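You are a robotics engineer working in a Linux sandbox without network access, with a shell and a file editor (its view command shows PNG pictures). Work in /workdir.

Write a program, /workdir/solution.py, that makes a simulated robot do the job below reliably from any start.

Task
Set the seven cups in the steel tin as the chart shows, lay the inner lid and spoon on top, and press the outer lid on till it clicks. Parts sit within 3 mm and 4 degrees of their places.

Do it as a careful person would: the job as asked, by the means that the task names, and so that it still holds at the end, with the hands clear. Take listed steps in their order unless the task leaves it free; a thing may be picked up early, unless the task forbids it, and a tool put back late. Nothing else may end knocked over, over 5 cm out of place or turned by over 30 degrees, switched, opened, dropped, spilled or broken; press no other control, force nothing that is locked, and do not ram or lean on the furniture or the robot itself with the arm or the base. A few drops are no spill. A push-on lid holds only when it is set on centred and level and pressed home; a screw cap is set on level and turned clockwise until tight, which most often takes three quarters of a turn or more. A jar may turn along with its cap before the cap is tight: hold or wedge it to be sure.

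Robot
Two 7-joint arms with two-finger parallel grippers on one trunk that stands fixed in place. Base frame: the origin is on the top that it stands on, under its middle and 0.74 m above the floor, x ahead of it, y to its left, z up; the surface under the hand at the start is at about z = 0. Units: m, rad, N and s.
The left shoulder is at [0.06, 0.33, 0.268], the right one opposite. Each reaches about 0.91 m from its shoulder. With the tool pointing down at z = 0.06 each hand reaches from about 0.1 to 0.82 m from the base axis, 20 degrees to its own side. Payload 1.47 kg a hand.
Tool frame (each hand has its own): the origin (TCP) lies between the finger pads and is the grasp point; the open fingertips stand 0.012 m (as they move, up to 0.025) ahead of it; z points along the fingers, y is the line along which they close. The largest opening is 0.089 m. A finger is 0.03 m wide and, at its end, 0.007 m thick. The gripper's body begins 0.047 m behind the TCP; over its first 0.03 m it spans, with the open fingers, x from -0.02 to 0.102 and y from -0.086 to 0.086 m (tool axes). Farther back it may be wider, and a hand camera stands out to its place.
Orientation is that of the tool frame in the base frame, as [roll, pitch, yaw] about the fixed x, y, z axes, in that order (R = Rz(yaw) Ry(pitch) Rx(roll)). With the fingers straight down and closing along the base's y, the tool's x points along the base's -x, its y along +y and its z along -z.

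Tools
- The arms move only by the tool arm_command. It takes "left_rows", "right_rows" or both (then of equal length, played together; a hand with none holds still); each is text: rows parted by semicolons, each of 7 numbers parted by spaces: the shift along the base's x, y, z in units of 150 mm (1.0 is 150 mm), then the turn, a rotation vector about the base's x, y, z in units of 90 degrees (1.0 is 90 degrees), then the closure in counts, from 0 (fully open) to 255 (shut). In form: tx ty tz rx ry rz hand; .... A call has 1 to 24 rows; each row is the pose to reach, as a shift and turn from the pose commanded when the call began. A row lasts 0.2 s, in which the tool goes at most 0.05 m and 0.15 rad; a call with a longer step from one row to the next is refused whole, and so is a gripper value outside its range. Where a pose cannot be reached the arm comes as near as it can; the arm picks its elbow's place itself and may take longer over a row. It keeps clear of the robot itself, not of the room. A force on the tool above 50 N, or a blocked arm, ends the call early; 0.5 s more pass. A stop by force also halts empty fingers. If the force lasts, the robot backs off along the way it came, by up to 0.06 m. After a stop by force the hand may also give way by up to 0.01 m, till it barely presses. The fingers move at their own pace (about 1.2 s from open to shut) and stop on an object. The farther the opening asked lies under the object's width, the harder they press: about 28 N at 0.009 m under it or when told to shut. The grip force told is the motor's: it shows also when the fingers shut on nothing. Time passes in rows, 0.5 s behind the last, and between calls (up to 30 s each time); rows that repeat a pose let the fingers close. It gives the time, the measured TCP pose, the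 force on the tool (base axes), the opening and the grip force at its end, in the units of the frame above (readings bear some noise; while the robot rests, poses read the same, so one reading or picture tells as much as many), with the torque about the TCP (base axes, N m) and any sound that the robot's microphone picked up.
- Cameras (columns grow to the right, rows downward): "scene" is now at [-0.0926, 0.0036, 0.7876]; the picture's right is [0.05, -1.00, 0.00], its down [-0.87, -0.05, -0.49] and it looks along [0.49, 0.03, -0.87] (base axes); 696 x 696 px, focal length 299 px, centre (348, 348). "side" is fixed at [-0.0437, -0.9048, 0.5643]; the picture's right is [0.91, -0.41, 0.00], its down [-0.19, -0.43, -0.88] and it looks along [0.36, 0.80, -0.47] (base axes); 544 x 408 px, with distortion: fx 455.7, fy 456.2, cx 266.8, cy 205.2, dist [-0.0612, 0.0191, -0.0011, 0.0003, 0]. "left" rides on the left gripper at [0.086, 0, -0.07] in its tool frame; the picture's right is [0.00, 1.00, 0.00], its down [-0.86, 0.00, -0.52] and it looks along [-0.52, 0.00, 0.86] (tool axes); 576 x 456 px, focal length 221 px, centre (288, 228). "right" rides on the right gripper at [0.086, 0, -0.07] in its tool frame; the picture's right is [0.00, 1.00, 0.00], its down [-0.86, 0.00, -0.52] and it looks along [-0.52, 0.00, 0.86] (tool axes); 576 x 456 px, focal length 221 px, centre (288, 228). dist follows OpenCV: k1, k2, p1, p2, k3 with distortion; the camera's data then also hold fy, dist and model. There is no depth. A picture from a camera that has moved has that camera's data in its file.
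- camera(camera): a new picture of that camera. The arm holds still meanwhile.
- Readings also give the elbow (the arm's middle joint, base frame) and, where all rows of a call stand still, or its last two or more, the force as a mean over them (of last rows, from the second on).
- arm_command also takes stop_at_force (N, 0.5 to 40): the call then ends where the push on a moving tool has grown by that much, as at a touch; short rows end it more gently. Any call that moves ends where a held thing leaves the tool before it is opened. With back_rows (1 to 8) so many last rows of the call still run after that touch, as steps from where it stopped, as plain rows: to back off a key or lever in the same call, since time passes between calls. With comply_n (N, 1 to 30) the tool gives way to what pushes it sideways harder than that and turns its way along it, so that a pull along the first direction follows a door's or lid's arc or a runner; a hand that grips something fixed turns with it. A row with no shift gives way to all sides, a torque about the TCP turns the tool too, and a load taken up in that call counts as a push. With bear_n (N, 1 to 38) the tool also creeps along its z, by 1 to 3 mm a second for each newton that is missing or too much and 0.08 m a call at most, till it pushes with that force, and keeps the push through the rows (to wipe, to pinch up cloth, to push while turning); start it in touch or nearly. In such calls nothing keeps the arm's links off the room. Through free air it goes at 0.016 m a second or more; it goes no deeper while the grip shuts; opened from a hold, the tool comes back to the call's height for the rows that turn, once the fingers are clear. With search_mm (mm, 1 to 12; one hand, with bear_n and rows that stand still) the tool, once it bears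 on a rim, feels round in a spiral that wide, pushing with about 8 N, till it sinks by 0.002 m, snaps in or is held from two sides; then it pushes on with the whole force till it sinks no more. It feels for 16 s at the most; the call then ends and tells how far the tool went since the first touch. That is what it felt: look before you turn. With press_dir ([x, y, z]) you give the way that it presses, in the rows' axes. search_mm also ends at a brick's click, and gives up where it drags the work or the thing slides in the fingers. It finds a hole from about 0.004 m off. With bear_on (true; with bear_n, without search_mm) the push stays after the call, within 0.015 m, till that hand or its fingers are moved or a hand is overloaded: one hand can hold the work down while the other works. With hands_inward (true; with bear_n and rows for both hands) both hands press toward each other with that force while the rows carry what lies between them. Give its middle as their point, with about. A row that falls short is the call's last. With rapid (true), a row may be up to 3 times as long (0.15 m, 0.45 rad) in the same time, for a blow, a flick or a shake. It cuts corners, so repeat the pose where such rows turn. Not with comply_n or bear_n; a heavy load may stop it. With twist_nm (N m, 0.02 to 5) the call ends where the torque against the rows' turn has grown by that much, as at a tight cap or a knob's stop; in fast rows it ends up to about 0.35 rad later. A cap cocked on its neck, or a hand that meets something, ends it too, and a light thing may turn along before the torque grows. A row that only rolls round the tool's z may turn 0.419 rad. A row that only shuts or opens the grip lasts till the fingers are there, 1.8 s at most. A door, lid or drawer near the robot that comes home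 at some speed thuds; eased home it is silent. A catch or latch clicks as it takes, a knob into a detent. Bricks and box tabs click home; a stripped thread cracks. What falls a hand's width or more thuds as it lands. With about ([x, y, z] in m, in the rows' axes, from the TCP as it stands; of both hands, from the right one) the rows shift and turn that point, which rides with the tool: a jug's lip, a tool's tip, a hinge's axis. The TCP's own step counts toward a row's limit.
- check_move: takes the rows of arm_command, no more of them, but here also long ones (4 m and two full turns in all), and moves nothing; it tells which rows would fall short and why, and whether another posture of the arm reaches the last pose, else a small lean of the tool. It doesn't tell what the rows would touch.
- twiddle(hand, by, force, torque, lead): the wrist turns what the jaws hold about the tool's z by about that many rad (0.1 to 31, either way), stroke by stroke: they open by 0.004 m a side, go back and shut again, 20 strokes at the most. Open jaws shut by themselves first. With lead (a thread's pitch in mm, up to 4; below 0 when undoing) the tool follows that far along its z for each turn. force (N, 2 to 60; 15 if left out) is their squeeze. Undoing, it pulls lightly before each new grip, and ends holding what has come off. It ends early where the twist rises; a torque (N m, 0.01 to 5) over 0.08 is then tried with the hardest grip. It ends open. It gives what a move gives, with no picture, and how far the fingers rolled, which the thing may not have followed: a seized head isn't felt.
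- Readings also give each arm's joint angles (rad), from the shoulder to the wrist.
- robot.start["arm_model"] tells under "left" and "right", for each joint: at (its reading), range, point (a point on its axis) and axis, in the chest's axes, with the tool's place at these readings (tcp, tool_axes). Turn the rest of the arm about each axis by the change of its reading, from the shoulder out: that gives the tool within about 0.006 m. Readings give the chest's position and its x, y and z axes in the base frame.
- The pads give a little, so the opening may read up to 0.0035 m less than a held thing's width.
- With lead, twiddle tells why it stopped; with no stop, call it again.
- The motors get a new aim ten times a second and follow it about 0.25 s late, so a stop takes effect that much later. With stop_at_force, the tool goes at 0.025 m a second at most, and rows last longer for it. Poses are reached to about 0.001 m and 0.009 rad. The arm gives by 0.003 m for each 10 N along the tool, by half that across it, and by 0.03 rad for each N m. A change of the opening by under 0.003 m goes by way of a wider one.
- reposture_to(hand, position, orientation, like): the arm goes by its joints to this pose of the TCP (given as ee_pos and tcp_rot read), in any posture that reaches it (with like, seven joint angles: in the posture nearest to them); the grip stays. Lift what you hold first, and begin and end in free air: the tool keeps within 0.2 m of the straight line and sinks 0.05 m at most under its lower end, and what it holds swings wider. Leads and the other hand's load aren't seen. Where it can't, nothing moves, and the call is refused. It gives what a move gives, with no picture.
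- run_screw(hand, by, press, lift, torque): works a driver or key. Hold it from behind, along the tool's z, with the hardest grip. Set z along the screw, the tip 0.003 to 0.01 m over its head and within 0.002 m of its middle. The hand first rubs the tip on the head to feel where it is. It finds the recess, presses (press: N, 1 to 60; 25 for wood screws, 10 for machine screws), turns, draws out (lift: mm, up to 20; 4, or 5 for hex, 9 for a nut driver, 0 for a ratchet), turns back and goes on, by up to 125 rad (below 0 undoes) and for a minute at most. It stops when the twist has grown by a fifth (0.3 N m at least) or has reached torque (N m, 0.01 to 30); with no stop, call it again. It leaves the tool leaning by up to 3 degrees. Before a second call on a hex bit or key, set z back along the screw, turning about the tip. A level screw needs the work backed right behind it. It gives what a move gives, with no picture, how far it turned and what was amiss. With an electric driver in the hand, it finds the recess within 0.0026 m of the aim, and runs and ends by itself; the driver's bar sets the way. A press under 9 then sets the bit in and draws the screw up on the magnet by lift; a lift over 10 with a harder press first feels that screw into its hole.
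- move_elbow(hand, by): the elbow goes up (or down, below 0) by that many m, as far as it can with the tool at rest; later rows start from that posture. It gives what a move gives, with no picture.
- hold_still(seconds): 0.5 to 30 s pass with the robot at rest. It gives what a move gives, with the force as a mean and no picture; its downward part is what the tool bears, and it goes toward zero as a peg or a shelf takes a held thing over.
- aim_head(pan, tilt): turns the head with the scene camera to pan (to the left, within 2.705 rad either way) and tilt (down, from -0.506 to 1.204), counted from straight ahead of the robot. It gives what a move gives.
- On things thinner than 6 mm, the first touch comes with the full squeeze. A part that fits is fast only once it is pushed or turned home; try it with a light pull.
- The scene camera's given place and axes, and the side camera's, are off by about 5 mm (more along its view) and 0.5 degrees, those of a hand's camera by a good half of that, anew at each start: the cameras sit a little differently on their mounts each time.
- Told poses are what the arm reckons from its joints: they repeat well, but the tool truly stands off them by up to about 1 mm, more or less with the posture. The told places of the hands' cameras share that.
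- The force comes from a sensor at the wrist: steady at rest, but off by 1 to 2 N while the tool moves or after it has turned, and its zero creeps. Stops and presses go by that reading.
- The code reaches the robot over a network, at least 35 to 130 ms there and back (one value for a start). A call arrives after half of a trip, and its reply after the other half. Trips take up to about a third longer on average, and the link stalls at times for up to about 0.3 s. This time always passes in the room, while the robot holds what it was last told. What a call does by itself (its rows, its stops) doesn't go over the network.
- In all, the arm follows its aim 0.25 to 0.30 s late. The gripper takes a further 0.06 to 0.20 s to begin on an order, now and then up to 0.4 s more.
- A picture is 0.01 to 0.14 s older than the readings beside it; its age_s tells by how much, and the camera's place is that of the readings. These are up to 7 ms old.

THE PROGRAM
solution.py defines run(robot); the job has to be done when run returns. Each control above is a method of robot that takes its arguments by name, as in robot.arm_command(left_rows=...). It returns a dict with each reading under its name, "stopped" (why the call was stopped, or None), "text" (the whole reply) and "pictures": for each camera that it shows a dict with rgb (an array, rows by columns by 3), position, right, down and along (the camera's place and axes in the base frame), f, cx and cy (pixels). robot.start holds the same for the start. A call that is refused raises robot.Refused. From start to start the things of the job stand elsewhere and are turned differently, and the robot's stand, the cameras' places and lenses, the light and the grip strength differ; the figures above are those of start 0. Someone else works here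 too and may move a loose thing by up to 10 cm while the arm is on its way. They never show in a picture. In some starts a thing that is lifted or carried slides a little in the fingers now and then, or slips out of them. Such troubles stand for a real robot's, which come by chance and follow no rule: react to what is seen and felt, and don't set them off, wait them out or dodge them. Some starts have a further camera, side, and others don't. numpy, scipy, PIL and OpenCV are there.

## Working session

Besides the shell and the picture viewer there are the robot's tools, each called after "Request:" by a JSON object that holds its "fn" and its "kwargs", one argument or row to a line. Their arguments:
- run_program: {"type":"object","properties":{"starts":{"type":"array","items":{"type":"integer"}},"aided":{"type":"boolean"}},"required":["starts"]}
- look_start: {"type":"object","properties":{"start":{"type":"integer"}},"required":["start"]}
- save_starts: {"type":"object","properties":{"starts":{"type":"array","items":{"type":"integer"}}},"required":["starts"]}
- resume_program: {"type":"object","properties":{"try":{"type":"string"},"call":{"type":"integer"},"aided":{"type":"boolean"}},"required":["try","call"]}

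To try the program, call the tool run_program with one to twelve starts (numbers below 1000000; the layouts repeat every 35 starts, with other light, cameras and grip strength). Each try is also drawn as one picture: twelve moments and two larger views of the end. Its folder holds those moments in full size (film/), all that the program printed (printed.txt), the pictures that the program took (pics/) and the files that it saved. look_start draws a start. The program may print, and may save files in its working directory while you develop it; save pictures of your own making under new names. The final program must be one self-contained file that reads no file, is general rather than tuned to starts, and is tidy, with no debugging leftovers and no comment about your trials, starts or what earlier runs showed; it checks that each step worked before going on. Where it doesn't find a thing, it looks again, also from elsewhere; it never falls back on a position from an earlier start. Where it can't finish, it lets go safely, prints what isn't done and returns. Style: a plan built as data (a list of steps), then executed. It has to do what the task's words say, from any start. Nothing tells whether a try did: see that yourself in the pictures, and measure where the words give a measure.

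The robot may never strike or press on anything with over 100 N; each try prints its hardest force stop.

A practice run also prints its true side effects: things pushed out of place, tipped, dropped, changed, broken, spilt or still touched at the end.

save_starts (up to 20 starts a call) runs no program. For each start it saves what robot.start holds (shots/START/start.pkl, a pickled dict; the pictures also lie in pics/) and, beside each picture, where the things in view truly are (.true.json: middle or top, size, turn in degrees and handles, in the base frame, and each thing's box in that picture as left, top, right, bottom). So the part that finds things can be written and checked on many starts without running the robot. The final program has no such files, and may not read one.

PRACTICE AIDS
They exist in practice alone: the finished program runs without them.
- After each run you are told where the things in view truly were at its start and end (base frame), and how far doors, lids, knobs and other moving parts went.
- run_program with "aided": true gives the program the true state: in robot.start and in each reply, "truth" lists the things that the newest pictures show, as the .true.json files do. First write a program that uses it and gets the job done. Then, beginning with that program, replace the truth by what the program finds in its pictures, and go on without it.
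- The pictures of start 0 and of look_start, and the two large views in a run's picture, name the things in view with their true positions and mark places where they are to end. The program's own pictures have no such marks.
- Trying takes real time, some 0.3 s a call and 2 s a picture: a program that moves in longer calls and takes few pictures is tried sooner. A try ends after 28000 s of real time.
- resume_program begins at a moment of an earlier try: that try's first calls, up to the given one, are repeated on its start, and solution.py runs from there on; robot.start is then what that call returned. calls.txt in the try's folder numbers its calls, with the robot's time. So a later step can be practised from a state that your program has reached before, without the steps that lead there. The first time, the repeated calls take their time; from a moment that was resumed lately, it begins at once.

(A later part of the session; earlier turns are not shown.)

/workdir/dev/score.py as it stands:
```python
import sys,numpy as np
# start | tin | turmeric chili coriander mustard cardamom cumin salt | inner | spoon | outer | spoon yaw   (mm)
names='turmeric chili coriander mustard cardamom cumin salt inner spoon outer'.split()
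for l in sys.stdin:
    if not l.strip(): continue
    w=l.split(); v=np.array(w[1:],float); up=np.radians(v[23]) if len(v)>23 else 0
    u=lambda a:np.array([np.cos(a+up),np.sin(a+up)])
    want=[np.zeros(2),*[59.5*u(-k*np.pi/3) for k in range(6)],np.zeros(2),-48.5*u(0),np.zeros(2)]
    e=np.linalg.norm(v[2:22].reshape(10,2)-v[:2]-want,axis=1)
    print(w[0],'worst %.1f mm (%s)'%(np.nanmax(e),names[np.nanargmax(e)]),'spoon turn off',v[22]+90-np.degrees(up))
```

Request:
{"fn": "run_program", "kwargs": {
  "starts": [1061,1062,1072,1073,1074,1075,1076,1077,1078,1079,1080,1081]
}}

```text
start 1061: the program ran to its end; ended at 823 s after 615 calls; force stops 0; side effects: none; picture: runs/060_start1061/film.png
truly, at the start (base frame, m): steel spice tin middle [0.277, 0.015, 0.032], turned -88.0 degrees; turmeric cup middle [0.43, -0.263, 0.018], turned 136.0 degrees; chili cup middle [0.176, -0.306, 0.018], turned 13.0 degrees; coriander cup middle [0.133, -0.16, 0.018], turned 76.0 degrees; mustard seed cup middle [0.447, -0.014, 0.018], turned 97.0 degrees; cardamom cup middle [0.272, -0.245, 0.018], turned -97.0 degrees; cumin cup middle [0.376, -0.166, 0.018], turned 74.0 degrees; salt cup middle [0.202, -0.444, 0.018], turned -44.0 degrees; inner lid middle [0.355, 0.501, 0.01], turned -179.0 degrees; brass spoon middle [0.449, 0.35, 0.007], turned 170.0 degrees; outer lid middle [0.224, 0.233, 0.018], turned -179.0 degrees; leaflet middle [0.614, 0.088, 0.133], turned -91.0 degrees; spice chart middle [0.609, -0.275, 0.133], turned -90.0 degrees; steelware carton middle [0.63, 0.495, 0.08], turned -88.0 degrees
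truly, at the end (base frame, m): steel spice tin middle [0.277, 0.015, 0.032], turned -88.0 degrees; turmeric cup middle [0.277, 0.015, 0.022], turned -165.0 degrees; chili cup middle [0.338, 0.016, 0.022], turned -9.0 degrees; coriander cup middle [0.307, -0.036, 0.022], turned 30.0 degrees; mustard seed cup middle [0.248, -0.037, 0.022], turned 22.0 degrees; cardamom cup middle [0.219, 0.016, 0.022], turned -75.0 degrees; cumin cup middle [0.249, 0.067, 0.022], turned 64.0 degrees; salt cup middle [0.308, 0.066, 0.022], turned 53.0 degrees; inner lid middle [0.279, 0.014, 0.05], turned 99.0 degrees; brass spoon middle [0.23, 0.015, 0.05], turned -90.0 degrees; outer lid middle [0.277, 0.015, 0.071], turned 157.0 degrees
lay chili: stopped in row 5 (right hand): the held thing left the tool; the commanded pose is now the measured one
lay chili: stopped in row 5 (right hand): the held thing left the tool; the commanded pose is now the measured one
lay cumin: the cumin does not show where it should

start 1062: the program ran to its end; ended at 675 s after 538 calls; force stops 0; side effects: none; picture: runs/060_start1062/film.png
truly, at the start (base frame, m): steel spice tin middle [0.287, 0.089, 0.032], turned -87.0 degrees; turmeric cup middle [0.423, -0.327, 0.018], turned 162.0 degrees; chili cup middle [0.439, -0.022, 0.018], turned -96.0 degrees; coriander cup middle [0.153, -0.071, 0.018], turned -77.0 degrees; mustard seed cup middle [0.262, -0.089, 0.018], turned 14.0 degrees; cardamom cup middle [0.103, -0.189, 0.018], turned -119.0 degrees; cumin cup middle [0.41, -0.178, 0.018], turned 87.0 degrees; salt cup middle [0.306, -0.191, 0.018], turned 95.0 degrees; inner lid middle [0.341, 0.545, 0.01], turned 53.0 degrees; brass spoon middle [0.385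, 0.272, 0.007], turned -98.0 degrees; outer lid middle [0.252, 0.298, 0.018], turned 180.0 degrees; spice chart middle [0.611, -0.221, 0.133], turned -90.0 degrees; leaflet middle [0.596, 0.209, 0.133], turned -89.0 degrees; steelware carton middle [0.63, 0.545, 0.08], turned -88.0 degrees
truly, at the end (base frame, m): steel spice tin middle [0.288, 0.089, 0.032], turned -87.0 degrees; turmeric cup middle [0.287, 0.089, 0.022], turned -129.0 degrees; chili cup middle [0.347, 0.089, 0.022], turned -59.0 degrees; coriander cup middle [0.318, 0.036, 0.022], turned -24.0 degrees; mustard seed cup middle [0.258, 0.037, 0.022], turned -38.0 degrees; cardamom cup middle [0.228, 0.088, 0.022], turned -171.0 degrees; cumin cup middle [0.257, 0.14, 0.022], turned 78.0 degrees; salt cup middle [0.317, 0.14, 0.022], turned 42.0 degrees; inner lid middle [0.288, 0.088, 0.05], turned -35.0 degrees; brass spoon middle [0.239, 0.089, 0.05], turned -90.0 degrees; outer lid middle [0.288, 0.089, 0.071], turned 150.0 degrees
lay turmeric: the turmeric does not show where it should
lay turmeric: stopped in row 8 (right hand): the held thing left the tool; the commanded pose is now the measured one
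lay cumin: stopped in row 5 (right hand): the held thing left the tool; the commanded pose is now the measured one

start 1072: the program ran to its end; ended at 601 s after 488 calls; force stops 0; side effects: none; picture: runs/060_start1072/film.png
truly, at the start (base frame, m): steel spice tin middle [0.221, -0.115, 0.032], turned -93.0 degrees; turmeric cup middle [0.312, -0.381, 0.018], turned -89.0 degrees; chili cup middle [0.413, -0.143, 0.018], turned -175.0 degrees; coriander cup middle [0.391, 0.009, 0.018], turned 61.0 degrees; mustard seed cup middle [0.185, -0.307, 0.018], turned 41.0 degrees; cardamom cup middle [0.352, -0.493, 0.018], turned 51.0 degrees; cumin cup middle [0.375, -0.245, 0.018], turned -82.0 degrees; salt cup middle [0.184, -0.477, 0.018], turned -28.0 degrees; inner lid middle [0.247, 0.372, 0.01], turned -101.0 degrees; brass spoon middle [0.375, 0.168, 0.007], turned 34.0 degrees; outer lid middle [0.215, 0.133, 0.018], turned -86.0 degrees; leaflet middle [0.569, 0.005, 0.133], turned -90.0 degrees; steelware carton middle [0.58, 0.395, 0.08], turned -88.0 degrees; spice chart middle [0.534, -0.395, 0.133], turned -90.0 degrees; green panel middle [0.34, -1.029, 0.064], turned -90.0 degrees; orange panel middle [0.23, -1.029, 0.064], turned -90.0 degrees
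truly, at the end (base frame, m): steel spice tin middle [0.221, -0.116, 0.032], turned -93.0 degrees; turmeric cup middle [0.221, -0.116, 0.022], turned -27.0 degrees; chili cup middle [0.28, -0.115, 0.022], turned 148.0 degrees; coriander cup middle [0.251, -0.168, 0.022], turned 135.0 degrees; mustard seed cup middle [0.191, -0.168, 0.022], turned 115.0 degrees; cardamom cup middle [0.161, -0.116, 0.022], turned 81.0 degrees; cumin cup middle [0.191, -0.063, 0.022], turned 3.0 degrees; salt cup middle [0.251, -0.065, 0.022], turned 123.0 degrees; inner lid middle [0.222, -0.117, 0.05], turned -176.0 degrees; brass spoon middle [0.173, -0.116, 0.05], turned -90.0 degrees; outer lid middle [0.221, -0.116, 0.071], turned -101.0 degrees
lay turmeric: stopped in row 5 (right hand): the held thing left the tool; the commanded pose is now the measured one

start 1073: the program ran to its end; ended at 640 s after 481 calls; force stops 0; side effects: none; picture: runs/060_start1073/film.png
truly, at the start (base frame, m): steel spice tin middle [0.292, 0.051, 0.032], turned -90.0 degrees; turmeric cup middle [0.098, -0.163, 0.018], turned -20.0 degrees; chili cup middle [0.365, -0.222, 0.018], turned 103.0 degrees; coriander cup middle [0.218, -0.132, 0.018], turned -99.0 degrees; mustard seed cup middle [0.329, -0.132, 0.018], turned -120.0 degrees; cardamom cup middle [0.437, -0.337, 0.018], turned -156.0 degrees; cumin cup middle [0.449, 0.017, 0.018], turned -130.0 degrees; salt cup middle [0.265, -0.253, 0.018], turned -12.0 degrees; inner lid middle [0.221, 0.537, 0.01], turned -161.0 degrees; brass spoon middle [0.417, 0.373, 0.007], turned -38.0 degrees; outer lid middle [0.242, 0.287, 0.018], turned -14.0 degrees; leaflet middle [0.614, 0.157, 0.133], turned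 -89.0 degrees; steelware carton middle [0.63, 0.545, 0.08], turned -88.0 degrees; spice chart middle [0.612, -0.286, 0.133], turned -90.0 degrees
truly, at the end (base frame, m): steel spice tin middle [0.293, 0.05, 0.032], turned -90.0 degrees; turmeric cup middle [0.293, 0.05, 0.022], turned 1.0 degrees; chili cup middle [0.353, 0.05, 0.022], turned 111.0 degrees; coriander cup middle [0.323, -0.001, 0.022], turned -33.0 degrees; mustard seed cup middle [0.263, -0.001, 0.022], turned -106.0 degrees; cardamom cup middle [0.234, 0.05, 0.022], turned -140.0 degrees; cumin cup middle [0.264, 0.102, 0.022], turned 26.0 degrees; salt cup middle [0.322, 0.102, 0.022], turned -111.0 degrees; inner lid middle [0.293, 0.049, 0.05], turned 94.0 degrees; brass spoon middle [0.245, 0.05, 0.05], turned -89.0 degrees; outer lid middle [0.293, 0.05, 0.071], turned -51.0 degrees

start 1074: the program ran to its end; ended at 630 s after 509 calls; force stops 0; side effects: none; picture: runs/060_start1074/film.png
truly, at the start (base frame, m): steel spice tin middle [0.237, -0.073, 0.032], turned 115.0 degrees; turmeric cup middle [0.345, -0.474, 0.018], turned -179.0 degrees; chili cup middle [0.201, -0.404, 0.018], turned -134.0 degrees; coriander cup middle [0.197, -0.269, 0.018], turned -92.0 degrees; mustard seed cup middle [0.447, -0.022, 0.018], turned -164.0 degrees; cardamom cup middle [0.424, -0.246, 0.018], turned 109.0 degrees; cumin cup middle [0.388, -0.357, 0.018], turned 2.0 degrees; salt cup middle [0.287, -0.278, 0.018], turned -55.0 degrees; inner lid middle [0.342, 0.437, 0.01], turned -139.0 degrees; brass spoon middle [0.44, 0.164, 0.007], turned 5.0 degrees; outer lid middle [0.286, 0.194, 0.018], turned -178.0 degrees; leaflet middle [0.609, 0.055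, 0.133], turned -90.0 degrees; spice chart middle [0.609, -0.327, 0.133], turned -91.0 degrees; steelware carton middle [0.63, 0.445, 0.08], turned -88.0 degrees
truly, at the end (base frame, m): steel spice tin middle [0.237, -0.074, 0.032], turned 115.0 degrees; turmeric cup middle [0.237, -0.074, 0.022], turned -97.0 degrees; chili cup middle [0.298, -0.075, 0.022], turned -102.0 degrees; coriander cup middle [0.267, -0.126, 0.022], turned 21.0 degrees; mustard seed cup middle [0.207, -0.125, 0.022], turned -142.0 degrees; cardamom cup middle [0.178, -0.074, 0.022], turned 96.0 degrees; cumin cup middle [0.209, -0.022, 0.022], turned 129.0 degrees; salt cup middle [0.267, -0.023, 0.022], turned -10.0 degrees; inner lid middle [0.237, -0.074, 0.05], turned 134.0 degrees; brass spoon middle [0.188, -0.074, 0.05], turned -92.0 degrees; outer lid middle [0.237, -0.074, 0.071], turned 145.0 degrees
lay coriander: stopped in row 1 (right hand): the held thing left the tool; the commanded pose is now the measured one
lay spoon: stopped in row 5 (left hand): the held thing left the tool; the commanded pose is now the measured one

start 1075: the program ran to its end; ended at 639 s after 495 calls; force stops 0; side effects: none; picture: runs/060_start1075/film.png
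truly, at the start (base frame, m): steel spice tin middle [0.353, -0.085, 0.032], turned 20.0 degrees; turmeric cup middle [0.39, -0.261, 0.018], turned 146.0 degrees; chili cup middle [0.333, -0.362, 0.018], turned 149.0 degrees; coriander cup middle [0.179, -0.171, 0.018], turned 83.0 degrees; mustard seed cup middle [0.137, -0.051, 0.018], turned -94.0 degrees; cardamom cup middle [0.121, -0.444, 0.018], turned 137.0 degrees; cumin cup middle [0.18, -0.262, 0.018], turned -143.0 degrees; salt cup middle [0.355, -0.468, 0.018], turned -40.0 degrees; inner lid middle [0.311, 0.424, 0.01], turned 76.0 degrees; brass spoon middle [0.468, 0.157, 0.007], turned -68.0 degrees; outer lid middle [0.27, 0.181, 0.018], turned -91.0 degrees; spice chart middle [0.609, -0.325, 0.133], turned -90.0 degrees; leaflet middle [0.61, 0.059, 0.133], turned -91.0 degrees
truly, at the end (base frame, m): steel spice tin middle [0.354, -0.085, 0.032], turned 20.0 degrees; turmeric cup middle [0.354, -0.085, 0.022], turned -162.0 degrees; chili cup middle [0.414, -0.085, 0.022], turned 156.0 degrees; coriander cup middle [0.384, -0.137, 0.022], turned -174.0 degrees; mustard seed cup middle [0.325, -0.136, 0.022], turned -139.0 degrees; cardamom cup middle [0.294, -0.086, 0.022], turned -154.0 degrees; cumin cup middle [0.325, -0.033, 0.022], turned 38.0 degrees; salt cup middle [0.384, -0.034, 0.022], turned 43.0 degrees; inner lid middle [0.355, -0.085, 0.05], turned 1.0 degrees; brass spoon middle [0.305, -0.085, 0.05], turned -89.0 degrees; outer lid middle [0.354, -0.085, 0.071], turned -106.0 degrees

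start 1076: the program ran to its end; ended at 611 s after 479 calls; force stops 0; side effects: none; picture: runs/060_start1076/film.png
truly, at the start (base frame, m): steel spice tin middle [0.228, -0.014, 0.032], turned 6.0 degrees; turmeric cup middle [0.447, 0.013, 0.018], turned 1.0 degrees; chili cup middle [0.398, -0.142, 0.018], turned -62.0 degrees; coriander cup middle [0.451, -0.253, 0.018], turned 22.0 degrees; mustard seed cup middle [0.232, -0.426, 0.018], turned -157.0 degrees; cardamom cup middle [0.23, -0.223, 0.018], turned -29.0 degrees; cumin cup middle [0.327, -0.245, 0.018], turned -92.0 degrees; salt cup middle [0.365, -0.466, 0.018], turned -77.0 degrees; inner lid middle [0.401, 0.494, 0.01], turned -95.0 degrees; brass spoon middle [0.447, 0.266, 0.007], turned -92.0 degrees; outer lid middle [0.26, 0.237, 0.018], turned 66.0 degrees; spice chart middle [0.602, -0.34, 0.133], turned -90.0 degrees; leaflet middle [0.604, 0.115, 0.133], turned -94.0 degrees
truly, at the end (base frame, m): steel spice tin middle [0.228, -0.014, 0.032], turned 6.0 degrees; turmeric cup middle [0.228, -0.014, 0.022], turned 23.0 degrees; chili cup middle [0.288, -0.014, 0.022], turned -92.0 degrees; coriander cup middle [0.258, -0.066, 0.022], turned 105.0 degrees; mustard seed cup middle [0.198, -0.066, 0.022], turned -75.0 degrees; cardamom cup middle [0.169, -0.015, 0.022], turned -37.0 degrees; cumin cup middle [0.199, 0.038, 0.022], turned 13.0 degrees; salt cup middle [0.258, 0.037, 0.022], turned 5.0 degrees; inner lid middle [0.229, -0.015, 0.05], turned 175.0 degrees; brass spoon middle [0.181, -0.014, 0.05], turned -90.0 degrees; outer lid middle [0.228, -0.014, 0.071], turned 104.0 degrees

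start 1077: the program ran to its end; ended at 636 s after 520 calls; force stops 0; side effects: none; picture: runs/060_start1077/film.png
truly, at the start (base frame, m): steel spice tin middle [0.243, 0.067, 0.032], turned 180.0 degrees; turmeric cup middle [0.423, -0.145, 0.018], turned -133.0 degrees; chili cup middle [0.34, -0.258, 0.018], turned -77.0 degrees; coriander cup middle [0.157, -0.119, 0.018], turned -29.0 degrees; mustard seed cup middle [0.442, -0.014, 0.018], turned -94.0 degrees; cardamom cup middle [0.217, -0.355, 0.018], turned 95.0 degrees; cumin cup middle [0.446, -0.28, 0.018], turned -58.0 degrees; salt cup middle [0.297, -0.148, 0.018], turned -20.0 degrees; inner lid middle [0.323, 0.535, 0.01], turned 119.0 degrees; brass spoon middle [0.438, 0.089, 0.007], turned 159.0 degrees; outer lid middle [0.342, 0.284, 0.018], turned -83.0 degrees; spice chart middle [0.61, -0.229, 0.133], turned -91.0 degrees; leaflet middle [0.609, 0.155, 0.133], turned -90.0 degrees
truly, at the end (base frame, m): steel spice tin middle [0.243, 0.066, 0.032], turned 180.0 degrees; turmeric cup middle [0.243, 0.067, 0.022], turned 180.0 degrees; chili cup middle [0.302, 0.066, 0.022], turned -9.0 degrees; coriander cup middle [0.273, 0.015, 0.022], turned -105.0 degrees; mustard seed cup middle [0.214, 0.015, 0.022], turned -72.0 degrees; cardamom cup middle [0.184, 0.066, 0.022], turned 117.0 degrees; cumin cup middle [0.213, 0.118, 0.022], turned -157.0 degrees; salt cup middle [0.272, 0.117, 0.022], turned 0.0 degrees; inner lid middle [0.244, 0.066, 0.05], turned 29.0 degrees; brass spoon middle [0.195, 0.067, 0.05], turned -89.0 degrees; outer lid middle [0.243, 0.066, 0.071], turned -128.0 degrees
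lay turmeric: the turmeric does not show where it should
lay coriander: the right hand fell short

start 1078: the program ran to its end; ended at 834 s after 607 calls; force stops 0; side effects: none; picture: runs/060_start1078/film.png
truly, at the start (base frame, m): steel spice tin middle [0.14, -0.153, 0.032], turned -89.0 degrees; turmeric cup middle [0.325, -0.217, 0.018], turned -157.0 degrees; chili cup middle [0.424, -0.55, 0.018], turned -52.0 degrees; coriander cup middle [0.426, -0.453, 0.018], turned 75.0 degrees; mustard seed cup middle [0.209, -0.304, 0.018], turned -115.0 degrees; cardamom cup middle [0.335, -0.316, 0.018], turned -157.0 degrees; cumin cup middle [0.249, -0.408, 0.018], turned 70.0 degrees; salt cup middle [0.229, -0.56, 0.018], turned -91.0 degrees; inner lid middle [0.296, 0.34, 0.01], turned -171.0 degrees; brass spoon middle [0.45, 0.168, 0.007], turned 88.0 degrees; outer lid middle [0.213, 0.086, 0.018], turned -64.0 degrees; leaflet middle [0.599, -0.026, 0.133], turned -86.0 degrees; spice chart middle [0.603, -0.441, 0.133], turned -91.0 degrees; steelware carton middle [0.63, 0.345, 0.08], turned -88.0 degrees
truly, at the end (base frame, m): steel spice tin middle [0.14, -0.154, 0.032], turned -89.0 degrees; turmeric cup middle [0.14, -0.154, 0.022], turned -150.0 degrees; chili cup middle [0.199, -0.154, 0.022], turned -22.0 degrees; coriander cup middle [0.17, -0.206, 0.022], turned 129.0 degrees; mustard seed cup middle [0.109, -0.206, 0.022], turned 105.0 degrees; cardamom cup middle [0.08, -0.154, 0.022], turned -112.0 degrees; cumin cup middle [0.11, -0.102, 0.022], turned 48.0 degrees; salt cup middle [0.169, -0.103, 0.022], turned 15.0 degrees; inner lid middle [0.14, -0.154, 0.05], turned -156.0 degrees; brass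 spoon middle [0.09, -0.154, 0.05], turned -91.0 degrees; outer lid middle [0.14, -0.154, 0.071], turned -64.0 degrees
lay salt: stopped in row 17 (right hand): the held thing left the tool; the commanded pose is now the measured one
lay cardamom: the cardamom does not show where it should

start 1079: the program ran to its end; ended at 734 s after 521 calls; force stops 0; side effects: none; picture: runs/060_start1079/film.png
truly, at the start (base frame, m): steel spice tin middle [0.255, 0.071, 0.032], turned -99.0 degrees; turmeric cup middle [0.216, -0.336, 0.018], turned 76.0 degrees; chili cup middle [0.164, -0.124, 0.018], turned 105.0 degrees; coriander cup middle [0.309, -0.118, 0.018], turned 113.0 degrees; mustard seed cup middle [0.44, -0.076, 0.018], turned -43.0 degrees; cardamom cup middle [0.13, -0.22, 0.018], turned -4.0 degrees; cumin cup middle [0.421, -0.223, 0.018], turned 41.0 degrees; salt cup middle [0.291, -0.225, 0.018], turned 69.0 degrees; inner lid middle [0.401, 0.582, 0.01], turned 52.0 degrees; brass spoon middle [0.455, 0.177, 0.007], turned 80.0 degrees; outer lid middle [0.274, 0.326, 0.018], turned -79.0 degrees; leaflet middle [0.613, 0.168, 0.133], turned -89.0 degrees; spice chart middle [0.609, -0.225, 0.133], turned -90.0 degrees; steelware carton middle [0.63, 0.545, 0.08], turned -88.0 degrees
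truly, at the end (base frame, m): steel spice tin middle [0.216, 0.04, 0.032], turned -97.0 degrees; turmeric cup middle [0.217, 0.04, 0.022], turned 55.0 degrees; chili cup middle [0.276, 0.041, 0.022], turned 82.0 degrees; coriander cup middle [0.246, -0.011, 0.022], turned -164.0 degrees; mustard seed cup middle [0.187, -0.011, 0.022], turned -117.0 degrees; cardamom cup middle [0.157, 0.04, 0.022], turned -50.0 degrees; cumin cup middle [0.187, 0.092, 0.022], turned 40.0 degrees; salt cup middle [0.246, 0.092, 0.022], turned 33.0 degrees; inner lid middle [0.216, 0.04, 0.05], turned -45.0 degrees; brass spoon middle [0.167, 0.039, 0.05], turned -89.0 degrees; outer lid middle [0.216, 0.04, 0.071], turned -57.0 degrees
lay turmeric: the tin does not show where it should

start 1080: the program ran to its end; ended at 768 s after 591 calls; force stops 0; side effects: none; picture: runs/060_start1080/film.png
truly, at the start (base frame, m): steel spice tin middle [0.305, -0.031, 0.032], turned -88.0 degrees; turmeric cup middle [0.147, -0.454, 0.018], turned 96.0 degrees; chili cup middle [0.257, -0.279, 0.018], turned -145.0 degrees; coriander cup middle [0.113, -0.081, 0.018], turned -49.0 degrees; mustard seed cup middle [0.431, -0.219, 0.018], turned 80.0 degrees; cardamom cup middle [0.084, -0.2, 0.018], turned -80.0 degrees; cumin cup middle [0.342, -0.397, 0.018], turned -33.0 degrees; salt cup middle [0.463, -0.383, 0.018], turned 84.0 degrees; inner lid middle [0.233, 0.421, 0.01], turned -74.0 degrees; brass spoon middle [0.413, 0.331, 0.007], turned 90.0 degrees; outer lid middle [0.307, 0.179, 0.018], turned -89.0 degrees; leaflet middle [0.609, 0.055, 0.133], turned -90.0 degrees; spice chart middle [0.612, -0.34, 0.133], turned -90.0 degrees; steelware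 carton middle [0.63, 0.445, 0.08], turned -88.0 degrees
truly, at the end (base frame, m): steel spice tin middle [0.305, -0.031, 0.032], turned -88.0 degrees; turmeric cup middle [0.305, -0.032, 0.022], turned -55.0 degrees; chili cup middle [0.366, -0.03, 0.022], turned -160.0 degrees; coriander cup middle [0.335, -0.083, 0.022], turned 57.0 degrees; mustard seed cup middle [0.274, -0.083, 0.022], turned 124.0 degrees; cardamom cup middle [0.246, -0.031, 0.022], turned -172.0 degrees; cumin cup middle [0.276, 0.021, 0.022], turned 102.0 degrees; salt cup middle [0.336, 0.02, 0.022], turned -165.0 degrees; inner lid middle [0.306, -0.032, 0.05], turned -131.0 degrees; brass spoon middle [0.257, -0.031, 0.05], turned -89.0 degrees; outer lid middle [0.305, -0.031, 0.071], turned -111.0 degrees
lay mustard: stopped in row 5 (right hand): the held thing left the tool; the commanded pose is now the measured one
lay inner lid: the inner lid has slipped out

start 1081: the program ran to its end; ended at 748 s after 546 calls; force stops 0; side effects: none; picture: runs/060_start1081/film.png
truly, at the start (base frame, m): steel spice tin middle [0.241, -0.085, 0.032], turned -91.0 degrees; turmeric cup middle [0.372, -0.389, 0.018], turned 71.0 degrees; chili cup middle [0.373, -0.568, 0.018], turned -151.0 degrees; coriander cup middle [0.066, -0.182, 0.018], turned -159.0 degrees; mustard seed cup middle [0.233, -0.253, 0.018], turned 0.0 degrees; cardamom cup middle [0.268, -0.371, 0.018], turned -97.0 degrees; cumin cup middle [0.33, -0.239, 0.018], turned -118.0 degrees; salt cup middle [0.177, -0.464, 0.018], turned -12.0 degrees; inner lid middle [0.257, 0.37, 0.01], turned 95.0 degrees; brass spoon middle [0.411, 0.295, 0.007], turned -175.0 degrees; outer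 lid middle [0.259, 0.135, 0.018], turned -88.0 degrees; leaflet middle [0.536, 0.043, 0.133], turned -96.0 degrees; orange panel middle [0.23, -1.029, 0.064], turned -90.0 degrees; green panel middle [0.34, -1.029, 0.064], turned -90.0 degrees; spice chart middle [0.56, -0.371, 0.133], turned -91.0 degrees
truly, at the end (base frame, m): steel spice tin middle [0.241, -0.085, 0.032], turned -91.0 degrees; turmeric cup middle [0.241, -0.085, 0.022], turned 132.0 degrees; chili cup middle [0.301, -0.085, 0.022], turned -115.0 degrees; coriander cup middle [0.271, -0.137, 0.022], turned -103.0 degrees; mustard seed cup middle [0.212, -0.137, 0.022], turned 97.0 degrees; cardamom cup middle [0.181, -0.086, 0.022], turned -90.0 degrees; cumin cup middle [0.212, -0.033, 0.022], turned 10.0 degrees; salt cup middle [0.271, -0.034, 0.022], turned 104.0 degrees; inner lid middle [0.242, -0.087, 0.05], turned -2.0 degrees; brass spoon middle [0.193, -0.085, 0.05], turned -89.0 degrees; outer lid middle [0.241, -0.085, 0.071], turned -110.0 degrees
```

```bash
cd /workdir/dev; python3 score.py <<'E'
1061 277 15 277 15 338 16 307 -36 248 -37 219 16 249 67 308 66 279 14 230 15 277 15 -90
1062 288 89 287 89 347 89 318 36 258 37 228 88 257 140 317 140 288 88 239 89 288 89 -90
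1072 221 -116 221 -116 280 -115 251 -168 191 -168 161 -116 191 -63 251 -65 222 -117 173 -116 221 -116 -90
1073 293 50 293 50 353 50 323 -1 263 -1 234 50 264 102 322 102 293 49 245 50 293 50 -89
1074 237 -74 237 -74 298 -75 267 -126 207 -125 178 -74 209 -22 267 -23 237 -74 188 -74 237 -74 -92
1075 354 -85 354 -85 414 -85 384 -137 325 -136 294 -86 325 -33 384 -34 355 -85 305 -85 354 -85 -89
1076 228 -14 228 -14 288 -14 258 -66 198 -66 169 -15 199 38 258 37 229 -15 181 -14 228 -14 -90
1077 243 66 243 67 302 66 273 15 214 15 184 66 213 118 272 117 244 66 195 67 243 66 -89
1078 140 -154 140 -154 199 -154 170 -206 109 -206 80 -154 110 -102 169 -103 140 -154 90 -154 140 -154 -91
1079 216 40 217 40 276 41 246 -11 187 -11 157 40 187 92 246 92 216 40 167 39 216 40 -89
1080 305 -31 305 -32 366 -30 335 -83 274 -83 246 -31 276 21 336 20 306 -32 257 -31 305 -31 -89
1081 241 -85 241 -85 301 -85 271 -137 212 -137 181 -86 212 -33 271 -34 242 -87 193 -85 241 -85 -89
E
grep -c . ../runs/060_start*/printed.txt; head -3 ../runs/060_start1079/printed.txt
```

```text
1061 worst 2.2 mm (inner) spoon turn off 0.0
1062 worst 1.5 mm (coriander) spoon turn off 0.0
1072 worst 1.5 mm (cumin) spoon turn off 0.0
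1073 worst 1.0 mm (inner) spoon turn off 1.0
1074 worst 1.8 mm (cumin) spoon turn off -2.0
1075 worst 1.1 mm (cardamom) spoon turn off 1.0
1076 worst 1.5 mm (spoon) spoon turn off 0.0
1077 worst 1.1 mm (spoon) spoon turn off 1.0
1078 worst 1.5 mm (spoon) spoon turn off -1.0
1079 worst 1.1 mm (chili) spoon turn off 1.0
1080 worst 1.8 mm (chili) spoon turn off 1.0
1081 worst 2.2 mm (inner) spoon turn off 1.0
../runs/060_start1061/printed.txt:3
../runs/060_start1062/printed.txt:3
../runs/060_start1072/printed.txt:1
../runs/060_start1073/printed.txt:0
../runs/060_start1074/printed.txt:2
../runs/060_start1075/printed.txt:0
../runs/060_start1076/printed.txt:0
../runs/060_start1077/printed.txt:2
../runs/060_start1078/printed.txt:2
../runs/060_start1079/printed.txt:1
../runs/060_start1080/printed.txt:2
../runs/060_start1081/printed.txt:0
lay turmeric: the tin does not show where it should
```

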